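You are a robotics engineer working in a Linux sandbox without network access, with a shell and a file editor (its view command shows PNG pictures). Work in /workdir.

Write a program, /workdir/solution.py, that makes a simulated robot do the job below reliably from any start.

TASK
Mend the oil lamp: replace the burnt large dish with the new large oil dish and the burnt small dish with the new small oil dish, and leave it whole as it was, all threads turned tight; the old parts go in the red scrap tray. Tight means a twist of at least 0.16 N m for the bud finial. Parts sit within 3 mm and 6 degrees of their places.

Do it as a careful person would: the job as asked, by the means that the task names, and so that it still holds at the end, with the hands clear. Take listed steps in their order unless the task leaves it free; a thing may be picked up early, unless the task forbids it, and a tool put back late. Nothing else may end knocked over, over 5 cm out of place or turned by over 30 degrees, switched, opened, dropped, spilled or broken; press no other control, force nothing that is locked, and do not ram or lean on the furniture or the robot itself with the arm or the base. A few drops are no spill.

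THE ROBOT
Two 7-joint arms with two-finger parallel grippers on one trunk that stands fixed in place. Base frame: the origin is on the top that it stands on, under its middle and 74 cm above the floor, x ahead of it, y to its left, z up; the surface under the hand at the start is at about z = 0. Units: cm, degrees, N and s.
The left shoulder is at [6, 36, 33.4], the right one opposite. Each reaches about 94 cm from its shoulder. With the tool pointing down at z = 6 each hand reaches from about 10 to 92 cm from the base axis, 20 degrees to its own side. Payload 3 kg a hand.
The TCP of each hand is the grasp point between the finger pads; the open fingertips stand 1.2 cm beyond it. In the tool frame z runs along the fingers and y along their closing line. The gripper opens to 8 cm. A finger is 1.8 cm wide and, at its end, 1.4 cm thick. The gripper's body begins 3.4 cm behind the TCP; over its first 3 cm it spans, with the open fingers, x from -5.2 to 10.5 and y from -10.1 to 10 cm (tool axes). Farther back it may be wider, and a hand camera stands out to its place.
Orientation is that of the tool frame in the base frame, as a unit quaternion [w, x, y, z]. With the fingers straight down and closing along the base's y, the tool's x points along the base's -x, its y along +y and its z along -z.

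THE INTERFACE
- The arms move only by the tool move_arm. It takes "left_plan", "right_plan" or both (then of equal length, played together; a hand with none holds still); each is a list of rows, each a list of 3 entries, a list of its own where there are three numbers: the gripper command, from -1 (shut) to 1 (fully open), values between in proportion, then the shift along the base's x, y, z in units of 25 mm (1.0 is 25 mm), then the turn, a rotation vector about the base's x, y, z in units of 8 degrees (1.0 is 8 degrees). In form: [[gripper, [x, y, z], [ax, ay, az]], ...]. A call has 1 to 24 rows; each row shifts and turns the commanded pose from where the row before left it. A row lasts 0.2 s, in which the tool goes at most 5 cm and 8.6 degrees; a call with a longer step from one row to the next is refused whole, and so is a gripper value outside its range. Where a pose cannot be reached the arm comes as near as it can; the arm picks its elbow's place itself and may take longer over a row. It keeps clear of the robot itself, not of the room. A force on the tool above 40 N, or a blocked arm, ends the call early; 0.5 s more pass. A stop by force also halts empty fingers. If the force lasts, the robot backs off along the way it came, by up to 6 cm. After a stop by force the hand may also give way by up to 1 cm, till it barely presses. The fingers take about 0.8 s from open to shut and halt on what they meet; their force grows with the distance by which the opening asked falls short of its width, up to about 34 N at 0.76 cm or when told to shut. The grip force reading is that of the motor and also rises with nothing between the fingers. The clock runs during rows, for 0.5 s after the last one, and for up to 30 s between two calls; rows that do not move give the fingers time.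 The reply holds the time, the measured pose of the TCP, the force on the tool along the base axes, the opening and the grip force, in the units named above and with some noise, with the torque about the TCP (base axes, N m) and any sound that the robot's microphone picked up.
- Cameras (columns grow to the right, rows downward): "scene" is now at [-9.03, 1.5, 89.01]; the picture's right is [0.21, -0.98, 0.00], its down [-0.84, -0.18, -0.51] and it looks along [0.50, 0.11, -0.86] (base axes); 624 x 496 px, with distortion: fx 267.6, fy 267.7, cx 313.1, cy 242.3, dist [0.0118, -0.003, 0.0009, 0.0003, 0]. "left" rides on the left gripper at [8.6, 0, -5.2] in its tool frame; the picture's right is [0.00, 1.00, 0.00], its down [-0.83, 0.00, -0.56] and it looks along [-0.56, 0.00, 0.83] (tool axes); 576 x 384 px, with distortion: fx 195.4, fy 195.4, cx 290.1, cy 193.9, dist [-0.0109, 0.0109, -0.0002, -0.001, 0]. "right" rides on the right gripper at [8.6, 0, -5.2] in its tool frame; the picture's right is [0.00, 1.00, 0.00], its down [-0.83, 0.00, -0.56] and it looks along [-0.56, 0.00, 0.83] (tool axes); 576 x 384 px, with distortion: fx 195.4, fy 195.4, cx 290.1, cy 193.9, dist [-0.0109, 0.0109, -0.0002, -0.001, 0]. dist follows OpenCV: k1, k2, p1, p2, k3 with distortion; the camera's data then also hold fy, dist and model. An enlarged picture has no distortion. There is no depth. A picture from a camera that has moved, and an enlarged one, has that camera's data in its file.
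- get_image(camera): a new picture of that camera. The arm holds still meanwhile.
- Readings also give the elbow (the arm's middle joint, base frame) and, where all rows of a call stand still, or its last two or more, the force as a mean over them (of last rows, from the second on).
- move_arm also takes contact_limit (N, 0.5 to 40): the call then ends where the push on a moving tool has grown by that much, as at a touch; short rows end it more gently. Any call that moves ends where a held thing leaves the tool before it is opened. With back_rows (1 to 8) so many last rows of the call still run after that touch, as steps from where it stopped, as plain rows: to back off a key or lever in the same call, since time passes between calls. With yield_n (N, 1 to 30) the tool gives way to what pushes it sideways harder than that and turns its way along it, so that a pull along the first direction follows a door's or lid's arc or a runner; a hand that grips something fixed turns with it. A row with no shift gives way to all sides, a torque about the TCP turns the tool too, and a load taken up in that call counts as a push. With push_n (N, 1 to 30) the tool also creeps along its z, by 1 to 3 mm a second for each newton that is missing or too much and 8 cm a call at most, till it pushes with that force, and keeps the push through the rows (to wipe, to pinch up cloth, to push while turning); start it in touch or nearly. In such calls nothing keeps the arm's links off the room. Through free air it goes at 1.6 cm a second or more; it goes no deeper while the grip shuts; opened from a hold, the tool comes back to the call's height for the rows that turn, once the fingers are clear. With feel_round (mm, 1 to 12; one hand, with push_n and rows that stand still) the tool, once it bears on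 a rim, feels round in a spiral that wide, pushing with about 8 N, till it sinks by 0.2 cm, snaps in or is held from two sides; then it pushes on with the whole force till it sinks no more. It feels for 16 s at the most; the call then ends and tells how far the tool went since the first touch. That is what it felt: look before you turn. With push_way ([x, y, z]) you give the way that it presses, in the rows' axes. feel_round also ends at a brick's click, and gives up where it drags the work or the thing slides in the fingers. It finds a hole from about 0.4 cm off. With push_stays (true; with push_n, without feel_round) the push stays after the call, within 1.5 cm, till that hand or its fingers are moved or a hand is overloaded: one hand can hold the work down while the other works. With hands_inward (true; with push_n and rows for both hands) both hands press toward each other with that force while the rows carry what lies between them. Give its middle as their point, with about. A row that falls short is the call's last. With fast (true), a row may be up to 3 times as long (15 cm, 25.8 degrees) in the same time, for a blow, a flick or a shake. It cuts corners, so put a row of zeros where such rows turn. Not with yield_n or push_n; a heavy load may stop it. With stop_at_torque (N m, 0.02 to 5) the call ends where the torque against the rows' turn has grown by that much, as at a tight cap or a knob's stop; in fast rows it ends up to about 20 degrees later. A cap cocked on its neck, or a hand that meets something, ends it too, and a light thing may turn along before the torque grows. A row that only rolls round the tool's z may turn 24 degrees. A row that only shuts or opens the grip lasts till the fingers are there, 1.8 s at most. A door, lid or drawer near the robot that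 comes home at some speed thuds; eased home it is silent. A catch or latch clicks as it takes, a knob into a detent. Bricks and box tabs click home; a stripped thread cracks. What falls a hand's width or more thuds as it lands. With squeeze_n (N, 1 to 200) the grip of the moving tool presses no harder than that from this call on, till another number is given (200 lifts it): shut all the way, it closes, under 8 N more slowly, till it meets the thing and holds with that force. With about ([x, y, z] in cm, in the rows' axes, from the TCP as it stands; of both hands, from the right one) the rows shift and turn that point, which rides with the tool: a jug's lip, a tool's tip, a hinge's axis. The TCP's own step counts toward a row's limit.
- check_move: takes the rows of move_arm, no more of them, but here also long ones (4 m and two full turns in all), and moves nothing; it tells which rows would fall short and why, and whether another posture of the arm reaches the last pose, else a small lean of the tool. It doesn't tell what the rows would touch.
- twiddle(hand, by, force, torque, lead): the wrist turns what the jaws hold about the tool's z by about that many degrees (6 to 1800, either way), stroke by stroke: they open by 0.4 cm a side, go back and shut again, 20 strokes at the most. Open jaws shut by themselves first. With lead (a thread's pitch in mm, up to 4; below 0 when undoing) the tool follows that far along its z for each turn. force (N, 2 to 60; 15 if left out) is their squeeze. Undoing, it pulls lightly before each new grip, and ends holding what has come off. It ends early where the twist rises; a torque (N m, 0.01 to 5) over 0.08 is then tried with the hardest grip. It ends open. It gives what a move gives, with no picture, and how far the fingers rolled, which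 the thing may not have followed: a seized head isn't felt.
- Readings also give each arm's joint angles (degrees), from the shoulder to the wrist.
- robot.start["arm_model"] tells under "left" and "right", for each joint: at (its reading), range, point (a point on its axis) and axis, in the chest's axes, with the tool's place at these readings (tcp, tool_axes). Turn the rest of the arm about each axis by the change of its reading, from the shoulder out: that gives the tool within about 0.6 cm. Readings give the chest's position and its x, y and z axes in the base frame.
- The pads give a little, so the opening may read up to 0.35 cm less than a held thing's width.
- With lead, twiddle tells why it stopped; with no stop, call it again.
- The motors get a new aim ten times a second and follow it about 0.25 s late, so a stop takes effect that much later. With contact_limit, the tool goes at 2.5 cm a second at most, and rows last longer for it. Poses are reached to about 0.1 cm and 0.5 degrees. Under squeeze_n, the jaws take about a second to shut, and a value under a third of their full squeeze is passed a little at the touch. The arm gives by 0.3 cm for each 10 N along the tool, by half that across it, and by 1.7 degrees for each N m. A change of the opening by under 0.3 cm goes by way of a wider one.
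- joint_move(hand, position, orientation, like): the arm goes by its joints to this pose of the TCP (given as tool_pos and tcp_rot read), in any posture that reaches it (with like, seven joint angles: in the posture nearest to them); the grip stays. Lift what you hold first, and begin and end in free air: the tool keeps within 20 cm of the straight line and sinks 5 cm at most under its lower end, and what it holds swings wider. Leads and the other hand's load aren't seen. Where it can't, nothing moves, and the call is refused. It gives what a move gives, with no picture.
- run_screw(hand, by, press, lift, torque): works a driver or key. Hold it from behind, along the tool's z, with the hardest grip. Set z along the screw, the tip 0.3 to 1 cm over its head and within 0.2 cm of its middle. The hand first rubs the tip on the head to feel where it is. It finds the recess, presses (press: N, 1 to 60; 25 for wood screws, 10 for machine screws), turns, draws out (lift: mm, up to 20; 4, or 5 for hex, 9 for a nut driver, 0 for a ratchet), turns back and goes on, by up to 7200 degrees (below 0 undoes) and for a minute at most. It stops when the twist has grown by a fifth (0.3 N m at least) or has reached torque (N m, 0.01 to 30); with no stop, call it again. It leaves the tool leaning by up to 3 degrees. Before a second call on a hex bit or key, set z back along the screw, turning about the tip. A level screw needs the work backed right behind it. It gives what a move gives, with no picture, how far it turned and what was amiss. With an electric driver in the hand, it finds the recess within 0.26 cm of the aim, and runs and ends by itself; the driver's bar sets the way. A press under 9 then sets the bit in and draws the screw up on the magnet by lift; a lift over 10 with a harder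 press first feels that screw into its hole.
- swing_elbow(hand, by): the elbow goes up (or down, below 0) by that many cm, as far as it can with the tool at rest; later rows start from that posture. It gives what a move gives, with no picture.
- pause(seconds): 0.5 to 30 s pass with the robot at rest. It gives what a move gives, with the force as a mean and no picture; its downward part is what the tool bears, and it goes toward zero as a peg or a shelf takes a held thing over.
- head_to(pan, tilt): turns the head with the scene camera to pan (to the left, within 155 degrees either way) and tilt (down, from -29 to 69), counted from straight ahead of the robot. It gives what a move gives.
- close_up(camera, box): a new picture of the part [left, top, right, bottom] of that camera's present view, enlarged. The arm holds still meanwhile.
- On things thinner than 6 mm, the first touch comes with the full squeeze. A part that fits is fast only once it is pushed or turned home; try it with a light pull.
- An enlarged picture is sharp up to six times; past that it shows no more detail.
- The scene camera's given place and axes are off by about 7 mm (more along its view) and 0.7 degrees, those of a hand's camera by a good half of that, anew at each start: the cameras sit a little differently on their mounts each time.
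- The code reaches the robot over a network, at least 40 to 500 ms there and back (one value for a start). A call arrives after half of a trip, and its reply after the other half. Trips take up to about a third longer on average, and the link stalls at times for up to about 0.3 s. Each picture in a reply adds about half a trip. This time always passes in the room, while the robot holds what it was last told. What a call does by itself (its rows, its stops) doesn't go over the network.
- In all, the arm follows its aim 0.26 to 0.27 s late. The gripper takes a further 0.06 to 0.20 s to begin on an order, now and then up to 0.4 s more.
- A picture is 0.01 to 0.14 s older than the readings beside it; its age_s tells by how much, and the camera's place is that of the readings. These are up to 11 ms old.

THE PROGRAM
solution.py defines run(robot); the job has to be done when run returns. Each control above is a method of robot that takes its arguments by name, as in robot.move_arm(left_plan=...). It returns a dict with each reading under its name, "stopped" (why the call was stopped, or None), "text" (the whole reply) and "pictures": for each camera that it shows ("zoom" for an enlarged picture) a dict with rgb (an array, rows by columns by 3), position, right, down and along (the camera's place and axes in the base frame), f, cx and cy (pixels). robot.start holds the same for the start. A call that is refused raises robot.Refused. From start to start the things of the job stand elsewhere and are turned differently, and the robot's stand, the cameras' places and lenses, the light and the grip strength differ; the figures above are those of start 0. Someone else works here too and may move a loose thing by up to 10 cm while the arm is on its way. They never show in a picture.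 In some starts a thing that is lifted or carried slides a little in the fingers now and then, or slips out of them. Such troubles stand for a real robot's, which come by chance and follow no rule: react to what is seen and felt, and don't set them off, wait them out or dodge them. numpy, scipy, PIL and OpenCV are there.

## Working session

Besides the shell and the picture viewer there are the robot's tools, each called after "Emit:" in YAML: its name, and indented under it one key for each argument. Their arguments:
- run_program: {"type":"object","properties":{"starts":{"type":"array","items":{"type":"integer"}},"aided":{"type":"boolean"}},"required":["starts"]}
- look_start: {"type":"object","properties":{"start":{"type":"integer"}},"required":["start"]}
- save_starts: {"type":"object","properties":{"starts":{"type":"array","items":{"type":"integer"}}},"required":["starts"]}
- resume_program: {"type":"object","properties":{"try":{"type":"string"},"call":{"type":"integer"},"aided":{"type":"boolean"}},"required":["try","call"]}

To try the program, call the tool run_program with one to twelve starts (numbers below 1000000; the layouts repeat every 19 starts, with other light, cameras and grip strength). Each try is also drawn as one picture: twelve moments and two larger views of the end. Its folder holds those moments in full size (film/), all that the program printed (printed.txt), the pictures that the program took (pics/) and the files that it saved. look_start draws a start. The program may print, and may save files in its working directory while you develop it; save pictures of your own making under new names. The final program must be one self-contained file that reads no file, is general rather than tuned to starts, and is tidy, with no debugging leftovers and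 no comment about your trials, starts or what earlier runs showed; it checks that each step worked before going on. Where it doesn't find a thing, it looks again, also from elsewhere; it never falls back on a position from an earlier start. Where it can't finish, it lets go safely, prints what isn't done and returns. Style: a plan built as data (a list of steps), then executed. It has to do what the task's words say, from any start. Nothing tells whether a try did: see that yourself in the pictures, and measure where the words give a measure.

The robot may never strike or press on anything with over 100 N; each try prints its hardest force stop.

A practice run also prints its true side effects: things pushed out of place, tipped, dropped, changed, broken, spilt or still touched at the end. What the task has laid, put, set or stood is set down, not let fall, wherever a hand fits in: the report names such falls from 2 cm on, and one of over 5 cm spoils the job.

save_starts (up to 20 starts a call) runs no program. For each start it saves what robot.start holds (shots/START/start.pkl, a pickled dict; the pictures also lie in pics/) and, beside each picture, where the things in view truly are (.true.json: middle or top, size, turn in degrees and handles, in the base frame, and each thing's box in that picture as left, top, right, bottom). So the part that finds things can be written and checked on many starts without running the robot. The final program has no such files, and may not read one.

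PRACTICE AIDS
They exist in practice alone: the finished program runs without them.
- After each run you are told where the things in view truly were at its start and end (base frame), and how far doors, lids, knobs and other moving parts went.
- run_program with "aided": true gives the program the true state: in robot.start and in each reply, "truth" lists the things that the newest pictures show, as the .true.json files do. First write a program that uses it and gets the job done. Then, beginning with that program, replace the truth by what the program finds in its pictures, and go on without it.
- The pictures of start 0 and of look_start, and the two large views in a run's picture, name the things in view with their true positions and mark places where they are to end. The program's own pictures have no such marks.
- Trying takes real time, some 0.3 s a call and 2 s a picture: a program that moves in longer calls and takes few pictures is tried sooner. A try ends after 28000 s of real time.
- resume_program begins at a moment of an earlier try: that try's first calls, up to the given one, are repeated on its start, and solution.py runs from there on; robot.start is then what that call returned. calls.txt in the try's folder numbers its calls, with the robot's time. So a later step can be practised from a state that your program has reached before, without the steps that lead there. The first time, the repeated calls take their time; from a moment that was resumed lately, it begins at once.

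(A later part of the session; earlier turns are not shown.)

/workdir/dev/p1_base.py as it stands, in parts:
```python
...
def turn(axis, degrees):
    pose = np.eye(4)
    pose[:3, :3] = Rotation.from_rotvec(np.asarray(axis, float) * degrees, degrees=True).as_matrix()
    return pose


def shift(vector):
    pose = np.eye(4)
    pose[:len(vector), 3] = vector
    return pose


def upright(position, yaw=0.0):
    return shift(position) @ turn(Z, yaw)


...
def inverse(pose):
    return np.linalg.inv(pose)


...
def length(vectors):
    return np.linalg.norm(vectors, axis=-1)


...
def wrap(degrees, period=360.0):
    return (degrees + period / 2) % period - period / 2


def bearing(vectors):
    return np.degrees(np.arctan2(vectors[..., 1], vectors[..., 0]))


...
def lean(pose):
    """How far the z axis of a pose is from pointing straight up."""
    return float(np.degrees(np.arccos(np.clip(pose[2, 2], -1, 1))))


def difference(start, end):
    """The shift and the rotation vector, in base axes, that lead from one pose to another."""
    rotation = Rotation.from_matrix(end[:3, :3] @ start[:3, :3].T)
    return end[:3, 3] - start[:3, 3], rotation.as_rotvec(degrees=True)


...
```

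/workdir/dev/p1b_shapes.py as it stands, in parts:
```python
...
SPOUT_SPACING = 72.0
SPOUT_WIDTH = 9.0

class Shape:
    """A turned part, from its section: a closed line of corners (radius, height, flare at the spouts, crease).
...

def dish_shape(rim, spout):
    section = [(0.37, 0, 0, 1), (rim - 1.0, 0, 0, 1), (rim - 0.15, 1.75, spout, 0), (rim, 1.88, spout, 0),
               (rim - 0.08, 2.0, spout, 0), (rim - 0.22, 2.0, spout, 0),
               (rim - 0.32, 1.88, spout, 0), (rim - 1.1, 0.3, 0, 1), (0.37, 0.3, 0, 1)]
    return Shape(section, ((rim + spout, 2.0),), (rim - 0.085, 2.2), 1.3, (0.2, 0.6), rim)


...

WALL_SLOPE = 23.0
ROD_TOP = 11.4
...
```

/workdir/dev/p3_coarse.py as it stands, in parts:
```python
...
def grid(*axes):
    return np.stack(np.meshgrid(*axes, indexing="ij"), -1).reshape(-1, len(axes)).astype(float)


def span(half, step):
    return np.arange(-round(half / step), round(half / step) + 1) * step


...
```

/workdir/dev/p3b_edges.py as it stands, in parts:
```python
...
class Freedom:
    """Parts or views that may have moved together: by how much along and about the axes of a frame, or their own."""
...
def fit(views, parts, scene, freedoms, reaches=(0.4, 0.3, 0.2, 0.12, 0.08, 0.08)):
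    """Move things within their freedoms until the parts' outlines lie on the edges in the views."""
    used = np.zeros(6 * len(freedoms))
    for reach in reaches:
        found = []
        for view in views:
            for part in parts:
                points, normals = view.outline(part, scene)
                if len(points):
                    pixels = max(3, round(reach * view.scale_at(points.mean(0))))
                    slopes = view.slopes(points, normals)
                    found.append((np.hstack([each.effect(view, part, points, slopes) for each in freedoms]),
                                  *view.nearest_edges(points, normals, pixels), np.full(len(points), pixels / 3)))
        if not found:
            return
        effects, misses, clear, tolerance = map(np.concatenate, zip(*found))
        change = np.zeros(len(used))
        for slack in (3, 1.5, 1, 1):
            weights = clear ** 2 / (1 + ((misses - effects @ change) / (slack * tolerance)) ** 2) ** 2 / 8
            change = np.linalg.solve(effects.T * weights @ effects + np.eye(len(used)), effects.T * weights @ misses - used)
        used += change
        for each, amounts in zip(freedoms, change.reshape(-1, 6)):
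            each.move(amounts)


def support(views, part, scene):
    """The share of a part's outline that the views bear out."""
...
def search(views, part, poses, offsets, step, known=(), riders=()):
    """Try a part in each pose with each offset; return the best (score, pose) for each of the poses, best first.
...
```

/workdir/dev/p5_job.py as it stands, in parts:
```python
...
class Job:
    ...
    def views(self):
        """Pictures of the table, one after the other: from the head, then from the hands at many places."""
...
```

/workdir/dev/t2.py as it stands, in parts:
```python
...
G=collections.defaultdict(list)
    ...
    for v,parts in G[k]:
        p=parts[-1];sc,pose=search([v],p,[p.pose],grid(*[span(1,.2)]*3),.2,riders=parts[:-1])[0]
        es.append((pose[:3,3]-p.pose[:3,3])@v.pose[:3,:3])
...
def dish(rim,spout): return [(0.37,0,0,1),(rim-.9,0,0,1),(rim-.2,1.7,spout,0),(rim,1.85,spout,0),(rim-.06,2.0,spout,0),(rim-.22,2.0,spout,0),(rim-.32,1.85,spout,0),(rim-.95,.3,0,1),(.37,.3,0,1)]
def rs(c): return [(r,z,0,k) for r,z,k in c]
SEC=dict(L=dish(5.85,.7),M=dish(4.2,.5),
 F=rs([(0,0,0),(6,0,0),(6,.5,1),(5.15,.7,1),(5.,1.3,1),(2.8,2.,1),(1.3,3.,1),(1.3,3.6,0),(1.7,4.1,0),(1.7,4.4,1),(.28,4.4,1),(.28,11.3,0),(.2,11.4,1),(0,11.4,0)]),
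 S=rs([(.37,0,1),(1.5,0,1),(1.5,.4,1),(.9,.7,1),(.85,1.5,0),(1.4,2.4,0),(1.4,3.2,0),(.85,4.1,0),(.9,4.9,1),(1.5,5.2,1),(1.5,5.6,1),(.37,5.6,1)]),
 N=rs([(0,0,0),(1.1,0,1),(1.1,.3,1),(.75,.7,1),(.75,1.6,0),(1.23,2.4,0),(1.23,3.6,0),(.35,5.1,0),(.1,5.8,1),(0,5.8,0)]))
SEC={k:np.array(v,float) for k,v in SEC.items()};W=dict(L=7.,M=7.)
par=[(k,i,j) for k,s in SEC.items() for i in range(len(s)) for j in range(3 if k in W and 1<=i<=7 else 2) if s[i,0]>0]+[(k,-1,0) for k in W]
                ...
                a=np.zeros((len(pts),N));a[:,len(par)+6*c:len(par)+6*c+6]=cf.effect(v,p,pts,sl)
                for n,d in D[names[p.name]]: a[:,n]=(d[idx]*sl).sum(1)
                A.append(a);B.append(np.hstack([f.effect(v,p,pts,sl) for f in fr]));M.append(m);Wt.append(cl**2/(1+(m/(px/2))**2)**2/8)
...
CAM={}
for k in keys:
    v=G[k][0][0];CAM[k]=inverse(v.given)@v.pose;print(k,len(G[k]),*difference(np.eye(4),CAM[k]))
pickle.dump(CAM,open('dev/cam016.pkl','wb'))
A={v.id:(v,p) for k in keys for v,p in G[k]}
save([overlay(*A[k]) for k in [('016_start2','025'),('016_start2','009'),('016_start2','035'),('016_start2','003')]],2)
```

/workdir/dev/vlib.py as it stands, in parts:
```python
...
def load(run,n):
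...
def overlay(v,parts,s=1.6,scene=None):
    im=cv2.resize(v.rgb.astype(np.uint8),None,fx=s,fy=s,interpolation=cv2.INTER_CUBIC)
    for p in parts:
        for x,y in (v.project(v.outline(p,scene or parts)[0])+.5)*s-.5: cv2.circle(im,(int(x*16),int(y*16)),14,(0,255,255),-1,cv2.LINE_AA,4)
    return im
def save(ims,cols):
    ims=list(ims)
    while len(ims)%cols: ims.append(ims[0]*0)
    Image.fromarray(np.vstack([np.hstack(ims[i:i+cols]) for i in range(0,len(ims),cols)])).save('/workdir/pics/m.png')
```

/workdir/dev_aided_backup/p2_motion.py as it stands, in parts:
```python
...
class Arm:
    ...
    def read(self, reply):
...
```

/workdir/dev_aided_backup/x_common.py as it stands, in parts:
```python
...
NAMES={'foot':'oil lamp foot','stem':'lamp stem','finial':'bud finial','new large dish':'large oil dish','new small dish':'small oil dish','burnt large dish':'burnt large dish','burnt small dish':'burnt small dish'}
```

View /workdir/pics/m.png

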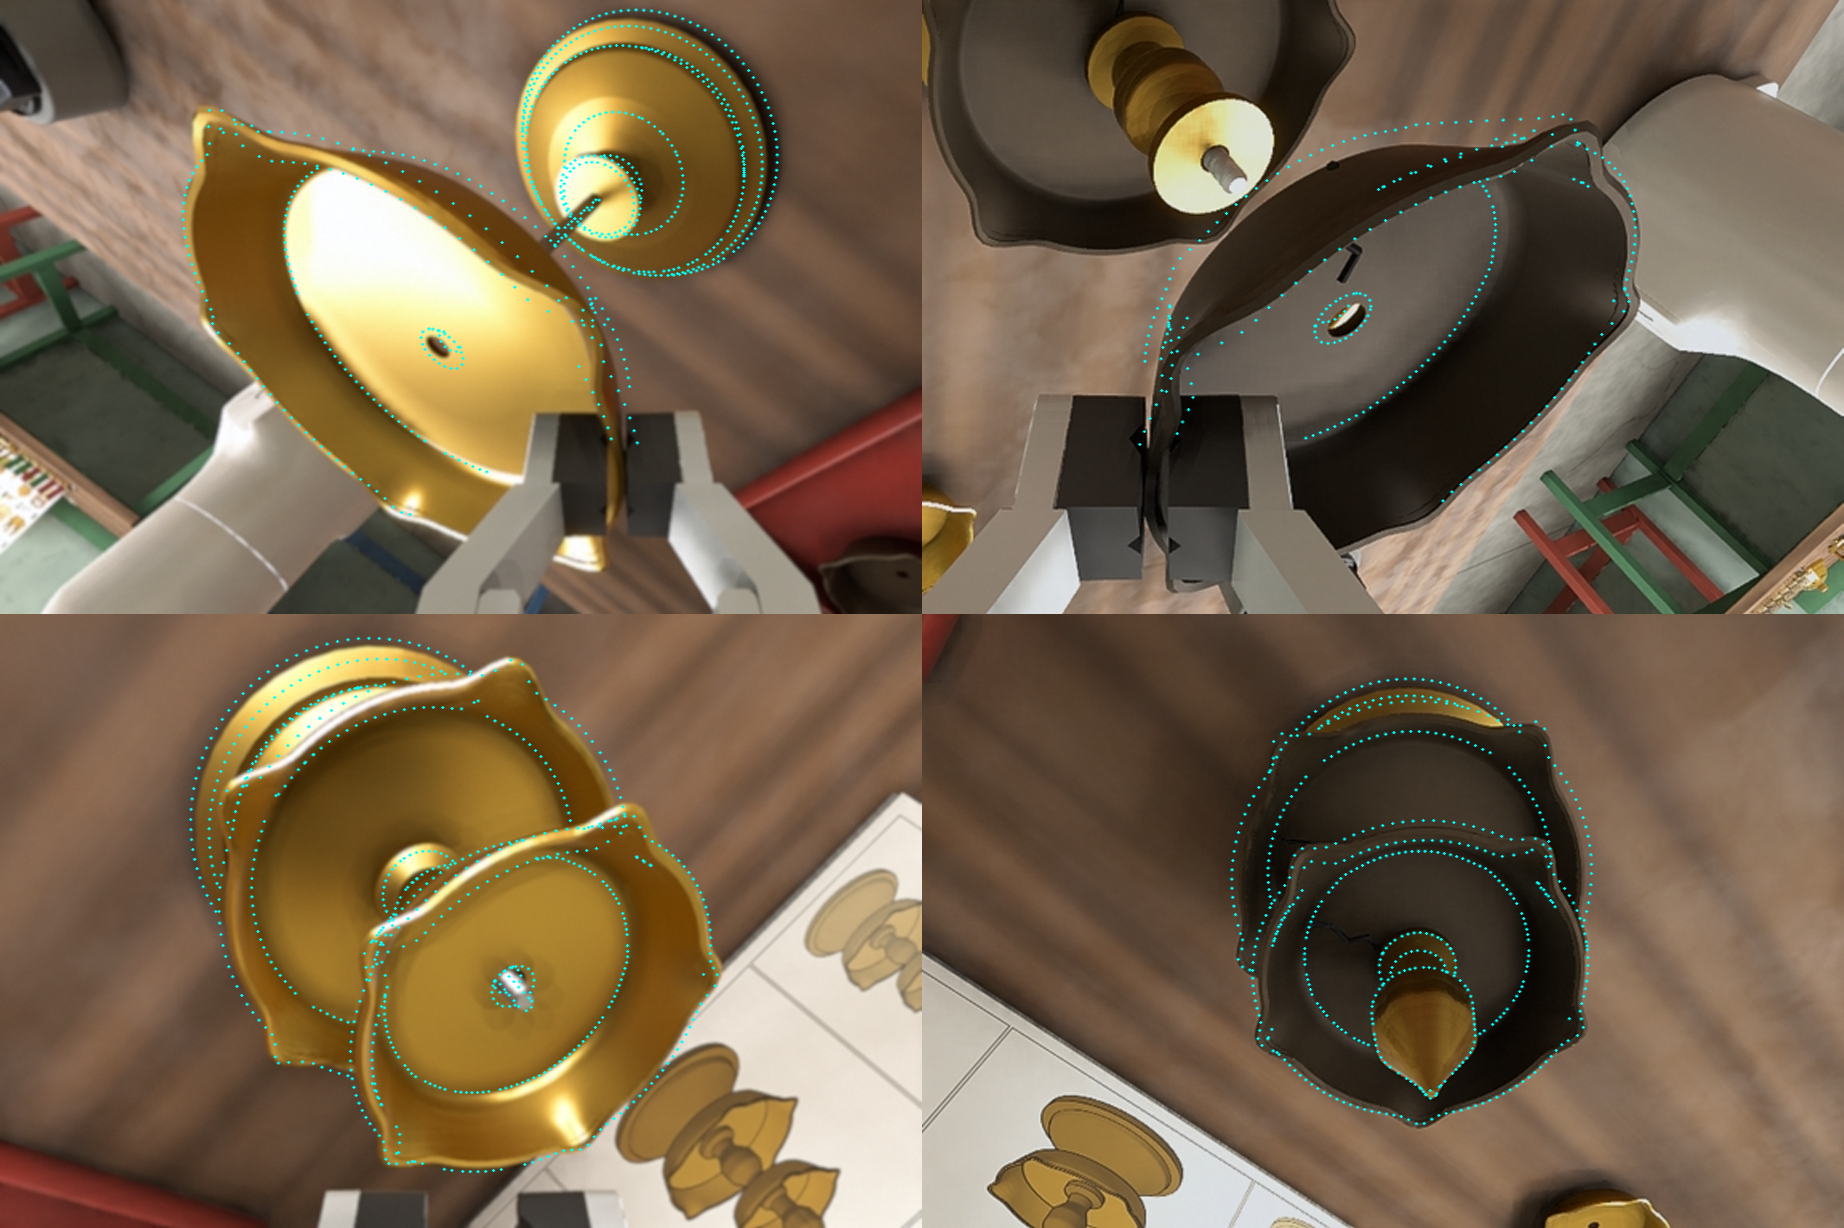

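```bash
cd /workdir; sed -i 's/a\[:,n\]=(d\[idx\]\*sl).sum(1)/a[:,n]=(d[idx]*(sl@p.pose[:3,:3])).sum(1)/; s/grid(\*\[span(1,.2)\]\*3)/grid(*[span(1.2,.2)]*3)/' dev/t2.py; export OPENBLAS_NUM_THREADS=1; python3 dev/t2.py
```

```text
0 {'foot': 0.67, 'burnt large dish': 0.67, 'burnt small dish': 0.66, 'finial': 0.6, 'stem': 0.56, 'new large dish': 0.68, 'new small dish': 0.59}
3 {'foot': 0.79, 'burnt large dish': 0.81, 'burnt small dish': 0.75, 'finial': 0.86, 'stem': 0.76, 'new large dish': 0.83, 'new small dish': 0.77}
7 {'foot': 0.79, 'burnt large dish': 0.82, 'burnt small dish': 0.78, 'finial': 0.86, 'stem': 0.76, 'new large dish': 0.84, 'new small dish': 0.81}
11 {'foot': 0.8, 'burnt large dish': 0.81, 'burnt small dish': 0.8, 'finial': 0.85, 'stem': 0.77, 'new large dish': 0.84, 'new small dish': 0.83}
L 8.568098495625241 [(0.59, -0.0, 0.0), (4.82, 0.0, -0.02), (5.78, 1.97, 0.75), (5.78, 1.96, 0.76), (5.74, 2.0, 0.77), (5.62, 2.0, 0.74), (5.55, 1.87, 0.64), (4.83, 0.3, 0.0), (0.35, 0.3, 0.0)]
M 8.435987620904136 [(0.51, 0.0, 0.0), (3.23, 0.0, -0.02), (3.99, 1.66, 0.5), (4.18, 1.95, 0.54), (4.15, 2.0, 0.55), (4.04, 2.0, 0.55), (3.95, 1.81, 0.46), (3.25, 0.3, 0.01), (0.36, 0.3, 0.0)]
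F None [(0.0, 0.0), (5.78, 0.0), (5.99, 0.63), (5.21, 0.9), (4.97, 1.29), (2.82, 2.01), (1.16, 3.08), (1.3, 3.6), (1.67, 4.13), (1.82, 4.4), (0.29, 4.4), (0.3, 11.27), (0.2, 11.4), (0.0, 11.4)]
S None [(0.3, 0.0), (1.49, -0.0), (1.49, 0.39), (0.91, 0.72), (0.79, 1.27), (1.38, 2.32), (1.38, 3.26), (0.8, 4.24), (0.92, 4.9), (1.48, 5.2), (1.5, 5.6), (0.36, 5.6)]
N None [(0.0, 0.0), (1.1, -0.0), (1.1, 0.29), (0.75, 0.7), (0.74, 1.74), (1.22, 2.54), (1.22, 3.69), (0.37, 5.16), (0.1, 5.8), (0.0, 5.8)]
('016_start0', 'right') 14 [0.23 0.07 0.58] [ 0.13  0.13 -0.12]
('016_start0', 'left') 17 [-0.02 -0.27  0.37] [-0.    0.1  -0.18]
('016_start12', 'right') 24 [ 0.12  0.11 -0.63] [ 0.36  0.27 -0.25]
('016_start15', 'left') 15 [ 0.12  0.24 -0.54] [ 0.23 -0.45  0.04]
('016_start15', 'right') 10 [-0.15 -0.03  0.14] [-0.03  0.09  0.29]
('016_start16', 'left') 17 [-0.16 -0.1   0.17] [-0.03  0.33 -0.52]
('016_start16', 'right') 10 [ 0.32  0.08 -0.53] [-0.1  -0.28 -0.09]
('016_start2', 'right') 24 [ 0.37 -0.07  0.41] [-0.28  0.05 -0.11]
('016_start2', 'left') 13 [-0.02  0.31 -0.01] [0.14 0.03 0.21]
('016_start4', 'left') 10 [ 0.21 -0.43  0.41] [-0.07 -0.14  0.78]
('016_start4', 'right') 9 [ 0.05 -0.33 -0.06] [-0.13 -0.02 -0.18]
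('016_start5', 'left') 10 [0.17 0.12 1.01] [-0.16  0.05  0.26]
('016_start5', 'right') 8 [0.02 0.18 0.63] [-0.38 -0.06  0.03]
('016_start9', 'left') 18 [-0.06  0.31  0.42] [-0.01 -0.07  0.19]
```

View /workdir/pics/m.png

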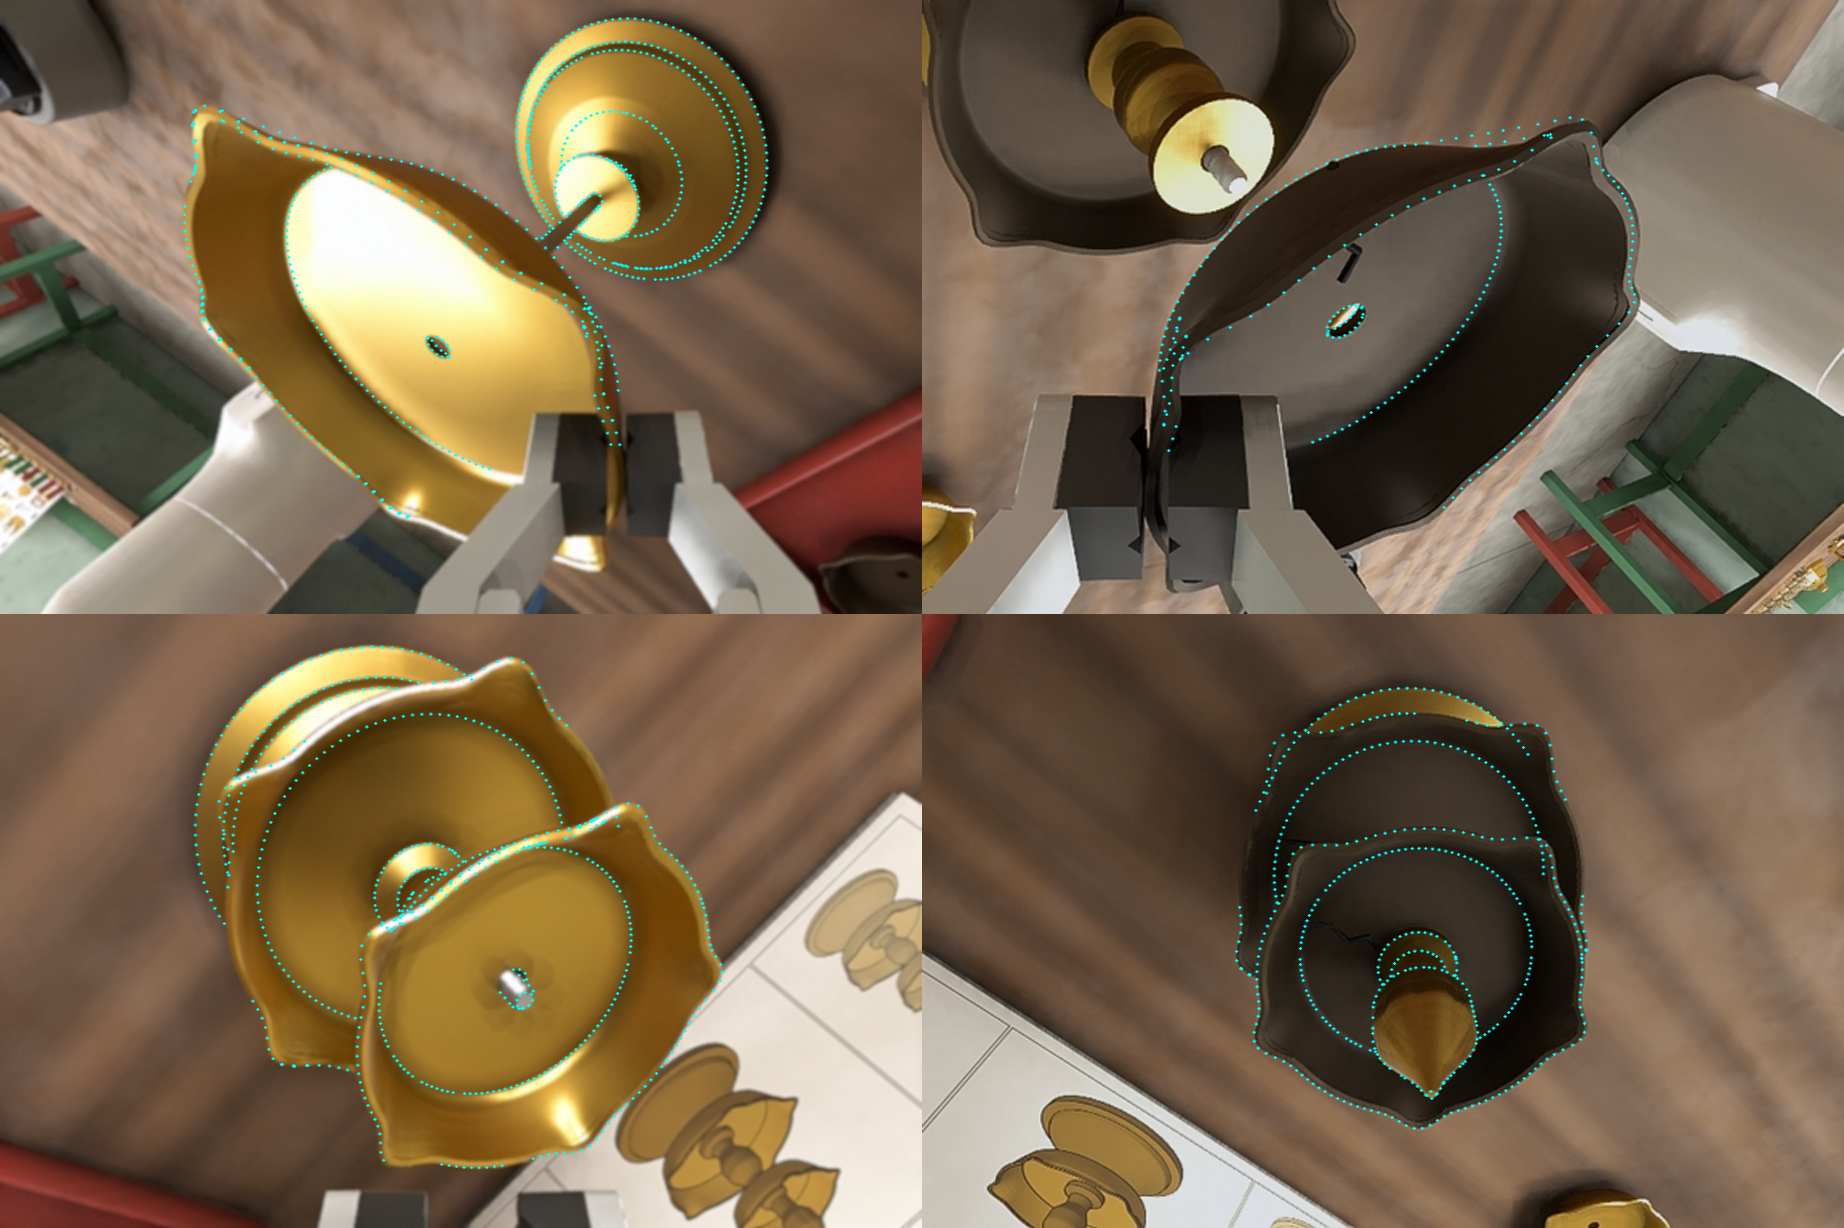

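```bash
cd /workdir; python3 - <<'E'
import re
s=open('dev/t2.py').read()
s=re.sub(r'def dish\(rim,spout\).*','def dish(rim,spout): return [(0.36,0,0,0),(rim-1,0,0,1),(rim-.45,1.1,.3*spout,0),(rim-.02,1.95,spout,0),(rim-.06,2.0,spout,0),(rim-.18,2.0,spout,0),(rim-.25,1.85,.85*spout,0),(rim-.62,1.1,.3*spout,0),(rim-.96,.3,0,1),(.36,.3,0,1)]',s)
s=s.replace('L=dish(5.85,.7),M=dish(4.2,.5)','L=dish(5.8,.75),M=dish(4.2,.55)').replace('1<=i<=7','2<=i<=7').replace('L=7.,M=7.','L=8.5,M=8.5')
s=s.replace('(6,0,0),(6,.5,1),(5.15,.7,1),(5.,1.3,1),(2.8,2.,1),(1.3,3.,1),(1.3,3.6,0),(1.7,4.1,0),(1.7,4.4,1)','(5.8,0,0),(6,.6,1),(5.2,.9,1),(5.,1.3,1),(3.2,1.7,1),(1.3,2.9,1),(1.2,3.6,0),(1.8,4.1,0),(1.8,4.4,1)')
s=s.replace("print(k,len(G[k]),*difference(np.eye(4),CAM[k]))","").replace("[('016_start2','025'),('016_start2','009'),('016_start2','035'),('016_start2','003')]","[('016_start2','025'),('016_start2','009')]")
open('dev/t2.py','w').write(s)
E
export OPENBLAS_NUM_THREADS=1; python3 dev/t2.py
```

```text
0 {'foot': 0.63, 'burnt large dish': 0.66, 'burnt small dish': 0.67, 'finial': 0.6, 'stem': 0.55, 'new large dish': 0.74, 'new small dish': 0.66}
3 {'foot': 0.78, 'burnt large dish': 0.8, 'burnt small dish': 0.77, 'finial': 0.86, 'stem': 0.76, 'new large dish': 0.82, 'new small dish': 0.82}
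7 {'foot': 0.79, 'burnt large dish': 0.81, 'burnt small dish': 0.79, 'finial': 0.86, 'stem': 0.77, 'new large dish': 0.83, 'new small dish': 0.82}
11 {'foot': 0.8, 'burnt large dish': 0.82, 'burnt small dish': 0.8, 'finial': 0.85, 'stem': 0.77, 'new large dish': 0.84, 'new small dish': 0.85}
L 8.44386072905531 [(0.57, -0.0, 0.0), (4.81, 0.0, 0.0), (5.44, 1.26, 0.08), (5.79, 1.94, 0.73), (5.74, 2.0, 0.78), (5.61, 2.0, 0.74), (5.55, 1.86, 0.62), (5.18, 1.1, 0.23), (4.83, 0.3, 0.0), (0.35, 0.3, 0.0)]
M 8.41709005350747 [(0.5, 0.0, 0.0), (3.23, 0.0, 0.0), (3.84, 1.31, 0.13), (4.19, 1.95, 0.54), (4.15, 2.0, 0.56), (4.04, 2.0, 0.55), (3.97, 1.85, 0.48), (3.61, 1.11, 0.24), (3.25, 0.3, 0.0), (0.36, 0.3, 0.0)]
F None [(0.0, 0.0), (5.78, 0.0), (5.99, 0.64), (5.21, 0.91), (4.97, 1.29), (3.28, 1.67), (1.42, 2.85), (1.2, 3.6), (1.69, 4.17), (1.82, 4.4), (0.29, 4.4), (0.3, 11.27), (0.2, 11.4), (0.0, 11.4)]
S None [(0.3, 0.0), (1.49, -0.0), (1.49, 0.39), (0.91, 0.72), (0.79, 1.27), (1.38, 2.32), (1.38, 3.26), (0.8, 4.24), (0.92, 4.9), (1.48, 5.2), (1.5, 5.6), (0.36, 5.6)]
N None [(0.0, 0.0), (1.1, -0.0), (1.1, 0.29), (0.75, 0.7), (0.74, 1.74), (1.22, 2.54), (1.22, 3.69), (0.37, 5.16), (0.1, 5.8), (0.0, 5.8)]
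```

View /workdir/pics/m.png

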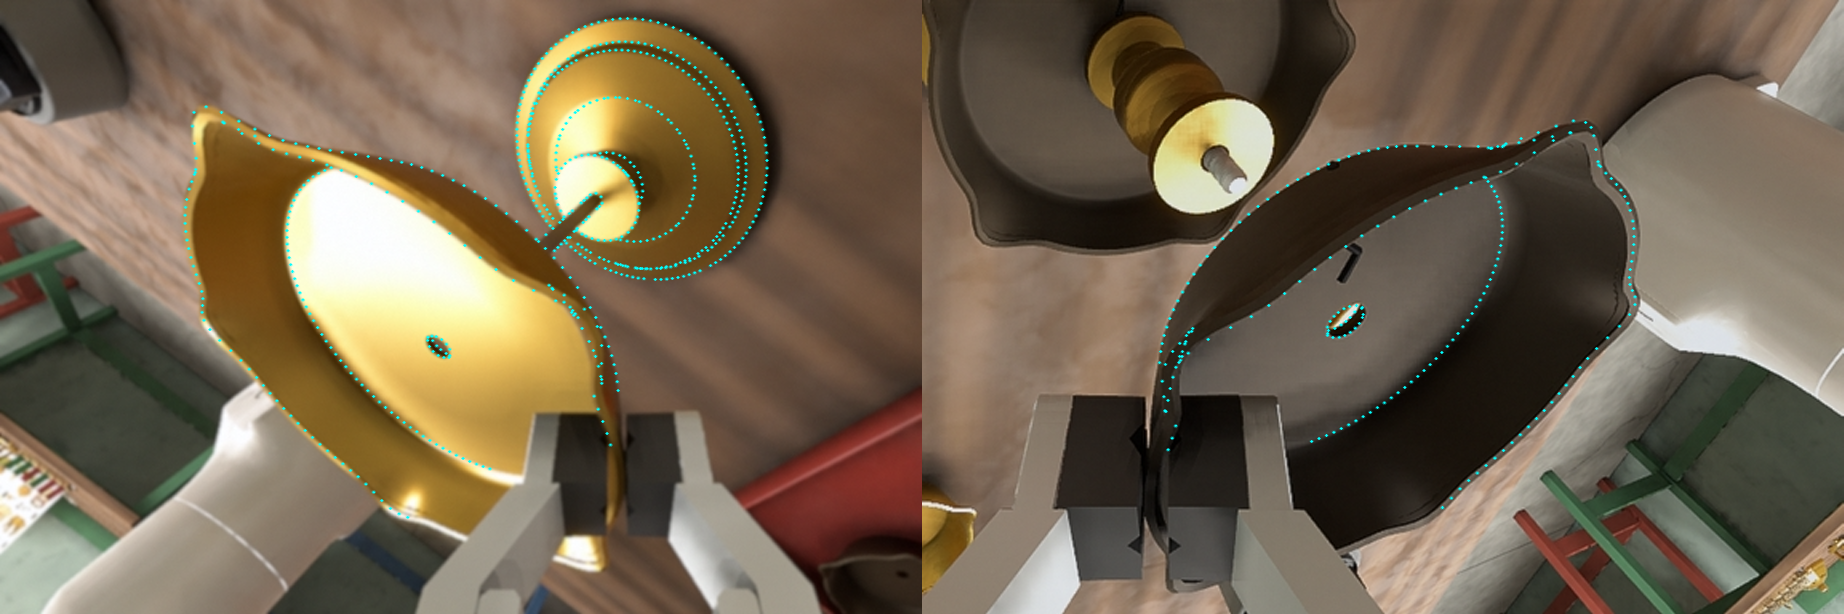

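```bash
cd /workdir; python3 - <<'E'
s=open('dev/p1b_shapes.py').read()
a=s.index('def dish_shape');b=s.index('WALL_SLOPE')
s=s[:a]+'''def dish_shape(rim):
    wall = [(1.0, 0, 0, 1), (0.36, 1.28, 0.02, 0), (0.01, 1.94, 0.127, 0), (0.06, 2.0, 0.133, 0), (0.18, 2.0, 0.129, 0),
            (0.24, 1.86, 0.11, 0), (0.6, 1.1, 0.04, 0), (0.96, 0.3, 0, 1)]
    section = [(rim - inside, height, rim * flare, crease) for inside, height, flare, crease in wall]
    return Shape([(0.5, 0, 0, 1), *section, (0.36, 0.3, 0, 1)], ((1.13 * rim, 2.0),),
                 (rim - 0.04, 2.2), 1.3, (0.2, 0.7), rim)


def round_shape(corners, *details):
    return Shape([(radius, height, 0, crease) for radius, height, crease in corners], *details)


LARGE_DISH = dish_shape(5.8)
SMALL_DISH = dish_shape(4.2)
FOOT = round_shape([(0, 0, 0), (5.8, 0, 0), (6, 0.63, 1), (5.2, 0.9, 1), (4.97, 1.3, 1), (3.28, 1.67, 1), (1.42, 2.85, 1),
                    (1.2, 3.6, 0), (1.82, 4.4, 1), (0.3, 4.4, 1), (0.3, 11.27, 0), (0.2, 11.4, 1), (0, 11.4, 0)],
                   ((6.0, 0.7), (5.2, 1.5), (3.4, 2.6), (1.9, 4.4), (0.4, 11.4)))
STEM = round_shape([(0.36, 0, 1), (1.5, 0, 1), (1.49, 0.4, 1), (0.91, 0.7, 1), (0.8, 1.3, 0), (1.38, 2.33, 0),
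                    (1.38, 3.27, 0), (0.8, 4.3, 0), (0.91, 4.9, 1), (1.49, 5.2, 1), (1.5, 5.6, 1), (0.36, 5.6, 1)],
                   ((1.5, 5.6),), (0, 3.4), 4.5, (2.3, 3.1))
FINIAL = round_shape([(0, 0, 0), (1.1, 0, 1), (1.1, 0.3, 1), (0.75, 0.7, 1), (0.74, 1.74, 0), (1.22, 2.54, 0),
                      (1.22, 3.69, 0), (0.37, 5.16, 0), (0.1, 5.8, 1), (0, 5.8, 0)],
                     ((1.3, 5.8),), (0, 3.2), 4.0, (2.1, 2.8))

'''+s[b:]
s='\n'.join(l for l in s.split('\n') if '# DEV' not in l).replace('SPOUT_WIDTH = 9.0','SPOUT_WIDTH = 8.4')
open('dev/p1b_shapes.py','w').write(s)
s=open('dev/p3b_edges.py').read()
s='\n'.join(l for l in s.split('\n') if '# DEV' not in l)
s+='''

def shift_all(parts, step):
    for part in parts:
        part.pose = shift(step) @ part.pose


def locate_standing(views, parts, scene, within, rise=0.0):
    """Fit a stack of upright parts that stands within a distance of where it is thought to be."""
    for reach, step in ((within, 0.4), (0.4, 0.2)):
        offsets = grid(span(reach, step), span(reach, step), span(min(rise, reach), step))
        known = [part for part in scene if part not in parts]
        pose = search(views, parts[0], [parts[0].pose], offsets, step, known, parts[1:])[0][1]
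        shift_all(parts, pose[:3, 3] - parts[0].pose[:3, 3])
    for dish in (part for part in parts if part.shape.rim):
        poses = [dish.pose @ turn(Z, yaw) for yaw in span(6 if dish.measured else SPOUT_SPACING / 2, 3)]
        dish.pose = search(views, dish, poses, np.zeros((1, 3)), 0.2)[0][1]
    play = [0.0] + [0.04] * (len(parts) - 1)
    fit(views, parts, scene, [Freedom(parts, (0.3, 0.3, min(rise, 0.3), 0, 0, 0), np.eye(4))]
        + [Freedom([part], (side, side, 0, 0, 0, 3 * bool(part.shape.rim))) for part, side in zip(parts, play)])


def locate_held(view, part, scene, swing):
    """Fit a part that may have slid between the fingers, and swung there by up to some degrees."""
    tool = view.tool
    poses = [tool @ turn(Y, angle) @ inverse(tool) @ part.pose for angle in span(swing, 3)]
    offsets = grid(span(1.0, 0.2), span(0.2, 0.2), span(1.0, 0.2)) @ tool[:3, :3].T
    spread = (0.3, 0.1, 0.3, 3, 3, 3) if part.shape.rim else (0.3, 0.1, 0.3, 1, 3, 1)
    best_fit([view], part, scene, search([view], part, poses, offsets, 0.2)[:3], Freedom([part], spread, tool))


def best_fit(views, part, scene, guesses, freedom):
    fits = []
    for _, part.pose in guesses:
        fit(views, [part], scene, [freedom])
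        fits.append((support(views, part, scene), part.pose))
    part.pose = max(fits, key=lambda each: each[0])[1]


def camera_error(views, parts):
    """How a camera really sits, from views of one stack of upright parts, whose place is found with it."""
    level, places, given = parts[0].pose[2, 3], [], views[0].pose
    for view in views:
        locate_standing([view], parts, parts, 2.4 if places else 4.0, 1.6)
        places.append(parts[0].pose[:3, 3] - Z * level)
    terms = [np.hstack([np.eye(3)[:, :2], -view.pose[:3, :3]]) for view in views]
    solution = np.linalg.lstsq(np.vstack(terms + [0.1 * np.eye(5)[2:]]), np.ravel(places + [np.zeros(3)]), rcond=None)[0]
    shift_all(parts, [*solution[:2], level] - parts[0].pose[:3, 3])
    for view in views:
        view.pose = view.pose @ shift(solution[2:])
    fit(views, parts, parts, [Freedom(views, (0.3,) * 6)]
        + [Freedom([part], (0.1, 0.1, 0, 0, 0, 2 * bool(part.shape.rim))) for part in parts], (0.2, 0.15, 0.1, 0.08, 0.08, 0.08))
    return inverse(given) @ views[0].pose
'''
open('dev/p3b_edges.py','w').write(s)
E
cat > dev/t3.py <<'E'
exec(open('/workdir/dev/vlib.py').read())
import collections
CAM=pickle.load(open('dev/cam016.pkl','rb'));rng=np.random.default_rng(0)
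St=collections.defaultdict(list);T=collections.defaultdict(float)
for run in sorted(glob.glob('runs/016_start*')):
    run=run[5:];err={};cal=[]
    for f in sorted(glob.glob(f'runs/{run}/v*.pkl')):
        v,parts=load(run,f[-7:-4]);h=v.d['hand']
        if not parts or any(NAMES[p.name] not in v.d['truth'] for p in parts if p.name!='stem'): continue
        t=time.time()
        if v.d['kind']=='cal':
            cal.append(v)
            if len(cal)==4:
                d=rng.uniform(-2,2,2)
                for p in parts: p.pose=upright([*(parts[0].true[:2,3]+d),p.pose[2,3]])
                err[h]=camera_error(cal,parts)
                print(run,h,len(parts),*difference(CAM[run,h],err[h]),parts[0].pose[:2,3]-parts[0].true[:2,3],'sup',round(min(support([c],p,parts) for c in cal for p in parts if p.shape.rim),2),round(time.time()-t,1));cal=[]
            continue
        v.pose=v.pose@err[h]
        held=[p for p in parts if p.place=='hand'];rest=[p for p in parts if p.place!='hand']
        for p in held:
            p.pose=v.tool@shift(rng.uniform(-1,1,3)*[.6,.1,.6])@turn(rng.uniform(-1,1,3)*[2,8,2],1)@inverse(v.tool)@p.pose
            locate_held(v,p,[p],15)
        if rest:
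            shift_all(rest,rng.uniform(-1,1,2))
            for p in rest: p.measured=True
            locate_standing([v],rest,parts,1.6)
        for p in parts:
            e=np.array([*(p.pose[:3,3]-p.true[:3,3]),lean(p.pose)-p.tilt,wrap(bearing(p.pose[:3,0])-bearing(p.true[:3,0]),72)*bool(p.shape.rim),support([v],p,parts)])
            if length(e[:3])>.15 or abs(e[3])>1.5: print('   ',run,f[-7:-4],p.name,p.place,e,p.tilt)
            else: St[p.name[-10:],p.place,bool(held and rest)].append(e)
for k,e in sorted(St.items()): e=np.array(e);print(k,len(e),np.sqrt((e[:,:5]**2).mean(0)),'sup',e[:,5].min().round(2),e[:,5].mean().round(2))
E
export OPENBLAS_NUM_THREADS=1; time python3 dev/t3.py
```

```text
016_start0 right 5 [ 0.01  0.02 -0.02] [ 0.04 -0.14  0.11] [-0.03 -0.03] sup 0.8 2.1
016_start0 left 4 [0.03 0.1  0.02] [ 0.2  -0.14  0.17] [-0.   -0.03] sup 0.72 1.8
016_start12 right 5 [ 0.06 -0.06 -0.04] [-0.14 -0.26  0.24] [ 0.03 -0.01] sup 0.73 1.9
    016_start12 009 burnt small dish hand [ 0.02  0.16  0.02  0.11 -0.58  0.78] 0
016_start15 left 5 [-0.07  0.02  0.  ] [ 0.08  0.25 -0.2 ] [-0.04  0.03] sup 0.8 1.9
    016_start15 009 burnt small dish hand [-0.11 -0.1  -0.1   0.89 -0.88  0.76] 0
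016_start15 right 1 [-0.05  0.04  0.1 ] [ 0.09  0.12 -0.17] [0.04 0.05] sup 0.79 0.4
016_start16 left 5 [ 0.11  0.02 -0.01] [ 0.09 -0.36  0.43] [0.06 0.09] sup 0.77 1.8
    016_start16 006 finial hand [ 0.03 -0.03 -0.22 11.88 -0.    0.72] 0
016_start16 right 1 [-0.18  0.13 -0.19] [0.22 0.7  0.09] [-0.01 -0.01] sup 0.56 0.4
    016_start16 016 burnt small dish hand [-0.18  0.02  0.24  0.52 -1.15  0.86] 0
    016_start16 026 burnt large dish hand [ 0.23 -0.    0.25  0.6   0.18  0.9 ] 0
016_start2 right 5 [0.04 0.02 0.01] [ 0.04 -0.15  0.18] [-0. -0.] sup 0.79 1.9
016_start2 left 1 [-0.02 -0.01 -0.  ] [-0.06 -0.02 -0.19] [-0.05 -0.01] sup 0.79 0.4
    016_start2 037 finial hand [ 0.02 -0.1  -0.1   2.31  0.    0.86] 1
    016_start2 038 finial hand [ 0.08 -0.06 -0.13  4.75 -0.    0.8 ] 0
016_start4 left 5 [-0.11 -0.02  0.01] [ 0.01  0.39 -0.72] [-0.09 -0.01] sup 0.82 1.9
    016_start4 006 finial hand [-0.04 -0.03 -0.11  2.63 -0.    0.93] 1
016_start4 right 4 [0.01 0.07 0.02] [0.15 0.   0.17] [-0.05  0.03] sup 0.76 1.7
016_start5 left 5 [-0.01  0.02  0.  ] [ 0.06  0.06 -0.19] [0.01 0.03] sup 0.78 2.0
    016_start5 006 finial hand [-0.03  0.   -0.03  1.95  0.    0.9 ] 1
016_start5 right 4 [-0.04  0.01  0.  ] [0.03 0.07 0.04] [-0.    0.02] sup 0.66 1.8
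016_start9 left 5 [-0.04  0.02 -0.  ] [ 0.07  0.1  -0.16] [ 0.   -0.01] sup 0.81 1.8
    016_start9 006 finial hand [ 0.06 -0.03 -0.1   1.69 -0.    0.9 ] 0
('finial', 'hand', False) 4 [0.03 0.04 0.05 0.75 0.  ] sup 0.87 0.9
('finial', 'lamp', False) 9 [0.04 0.04 0.   0.   0.  ] sup 0.81 0.87
('finial', 'table', False) 9 [0.06 0.03 0.   0.   0.  ] sup 0.82 0.85
('foot', 'lamp', False) 39 [0.04 0.04 0.   0.   0.  ] sup 0.69 0.85
('foot', 'lamp', True) 8 [0.05 0.03 0.   0.   0.  ] sup 0.77 0.82
('large dish', 'hand', False) 10 [0.04 0.08 0.05 0.25 0.39] sup 0.78 0.85
('large dish', 'hand', True) 3 [0.07 0.05 0.03 0.36 0.04] sup 0.83 0.85
('large dish', 'lamp', False) 39 [0.04 0.04 0.   0.   0.36] sup 0.68 0.83
('large dish', 'lamp', True) 5 [0.03 0.03 0.   0.   0.19] sup 0.69 0.79
('large dish', 'table', False) 12 [0.06 0.05 0.   0.   0.35] sup 0.81 0.86
('large dish', 'tray', False) 6 [0.03 0.06 0.   0.   0.26] sup 0.7 0.81
('small dish', 'hand', False) 8 [0.05 0.04 0.06 0.52 0.75] sup 0.81 0.86
('small dish', 'hand', True) 1 [0.05 0.09 0.04 0.14 0.64] sup 0.82 0.82
('small dish', 'lamp', False) 18 [0.04 0.04 0.   0.   0.3 ] sup 0.76 0.82
('small dish', 'lamp', True) 1 [0.02 0.05 0.   0.   0.07] sup 0.76 0.76
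('small dish', 'table', False) 8 [0.06 0.03 0.   0.   0.39] sup 0.72 0.85
('small dish', 'tray', False) 8 [0.06 0.06 0.   0.   0.38] sup 0.74 0.81
('stem', 'hand', False) 11 [0.04 0.03 0.03 0.33 0.  ] sup 0.9 0.93
('stem', 'hand', True) 3 [0.04 0.05 0.03 0.3  0.  ] sup 0.89 0.91
('stem', 'lamp', False) 28 [0.04 0.03 0.   0.   0.  ] sup 0.0 0.65
('stem', 'lamp', True) 2 [0.03 0.04 0.   0.   0.  ] sup 0.0 0.41
('stem', 'table', False) 11 [0.04 0.04 0.   0.   0.  ] sup 0.92 0.95
real	0m42.820s
user	0m42.315s
sys	0m0.339s
```

```bash
cd /workdir; cat > dev/t4.py <<'E'
exec(open('/workdir/dev/vlib.py').read())
CAM=pickle.load(open('dev/cam016.pkl','rb'));ims=[]
for run,n in (('016_start16',6),('016_start2',38),('016_start4',6),('016_start2',37)):
    v,parts=load(run,n);v.pose=v.pose@CAM[run,v.d['hand']];p=parts[-1];out=[]
    for a in (-12,-6,0,6,12):
        p.pose=v.tool@turn(Y,a)@inverse(v.tool)@p.true
        sc,p.pose=search([v],p,[p.pose],grid(span(1,.1),[0],span(1,.1))@v.tool[:3,:3].T,.2)[0]
        fit([v],[p],[p],[Freedom([p],(.3,.1,.3,1,3,1),v.tool)])
        h=inverse(v.tool)@p.pose;out.append((round(sc,2),round(np.degrees(-h[0,2]),1),round(support([v],p,[p]),2)))
        if a==0: ims.append(overlay(v,[p],1.6)[:,280:640]);print(h[:3,3])
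    print(np.array(out).T)
save(ims,4)
E
python3 dev/t4.py
```

```text
[-0.06  0.03  3.24]
[[ 0.55  0.62  0.69  0.68  0.66]
 [-8.8  -1.4   0.7   4.9  11.1 ]
 [ 0.62  0.85  0.86  0.81  0.76]]
[ 0.06 -0.04  3.23]
[[  0.49   0.61   0.64   0.63   0.61]
 [-10.1   -3.7    0.9    5.7   11.9 ]
 [  0.63   0.86   0.86   0.8    0.77]]
[ 0.05 -0.03  3.21]
[[ 0.54  0.59  0.66  0.66  0.64]
 [-9.2  -2.3   0.3   4.1  10.4 ]
 [ 0.69  0.9   0.92  0.91  0.8 ]]
[ 0.02 -0.05  3.25]
[[ 0.57  0.61  0.61  0.68  0.63]
 [-9.1  -2.6   0.3   4.    9.9 ]
 [ 0.67  0.83  0.87  0.89  0.8 ]]
```

View /workdir/pics/m.png

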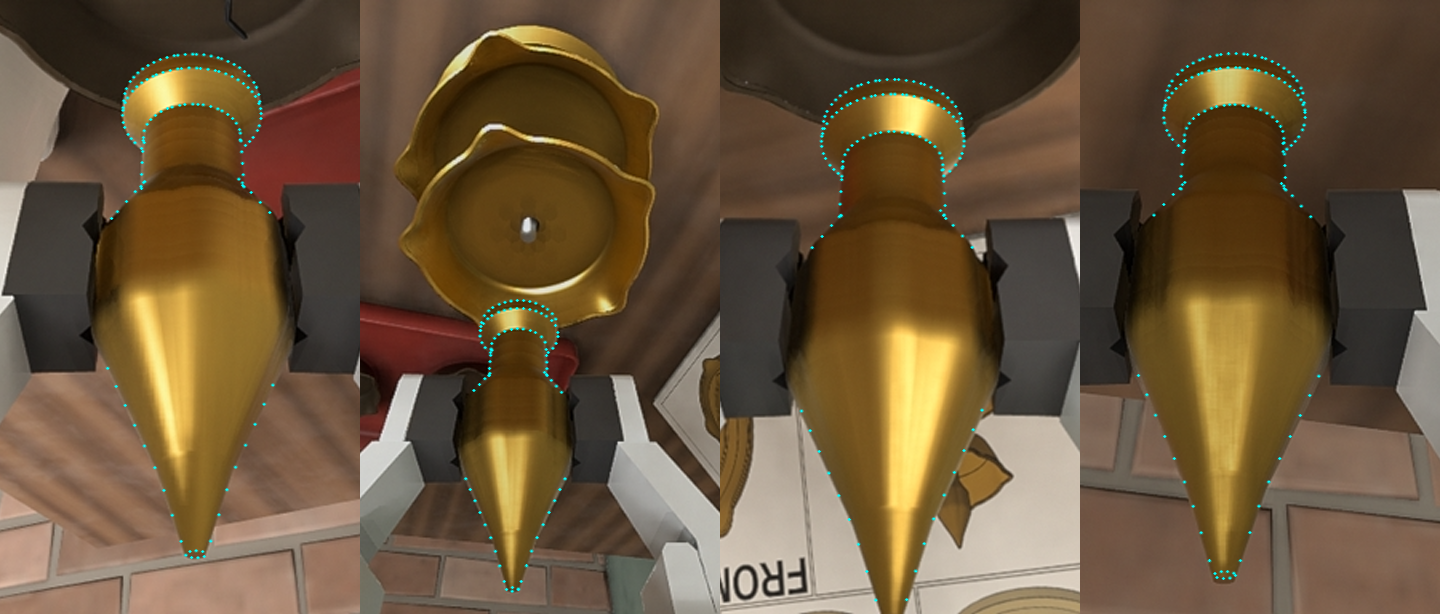

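```bash
cd /workdir; sed -i 's|\*\* 2) \*\* 2 / 8|** 2) ** 2 / 2|' dev/p3b_edges.py; sed -i 's/(.3,.1,.3,1,3,1)/(.5,.1,.5,1,10,1)/; s/print(np.array(out).T)/print(np.array(out).T[1])/' dev/t4.py; python3 dev/t4.py; grep -h "off .* hand" runs/01[56]*/log.txt | cut -c1-80 | head -20; grep -h "STOP" runs/016*/log.txt | cut -d' ' -f7- | sed 's/[0-9.]\+/N/g' | sort | uniq -c | sort -rn | cut -c1-220
```

```text
[-0.06  0.03  3.23]
[0.2 0.5 0.6 0.7 0.7]
[ 0.07 -0.05  3.21]
[-0.5 -0.3  0.2  0.6  1.3]
[ 0.06 -0.04  3.2 ]
[0.  0.1 0.2 0.3 0.4]
[ 0.02 -0.05  3.26]
[-0.1  0.4  0.6  0.7  0.9]
   off new large dish hand [-0.12  0.02 -0.31] tilt 1 yaw 3
   off finial hand [-0.1  -0.14 -0.6 ] tilt 1 yaw 0
   off finial hand [ 0.12  0.11 -0.08] tilt 0 yaw 0
     44 stopped in row N (left hand): the force on the tool changed by as much as was asked; the commanded pose now lies on the row's line, as far along as the tool got []
     38 stopped in row N (right hand): the force on the tool changed by as much as was asked; the commanded pose now lies on the row's line, as far along as the tool got []
      2 stopped in row N (right hand): the held thing left the tool; the commanded pose is now the measured one []
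      1 the twist at the wrist rose to the torque asked for []
      1 stopped in row N (right hand): the torque grew by the amount asked; the commanded pose is now the measured one []
```

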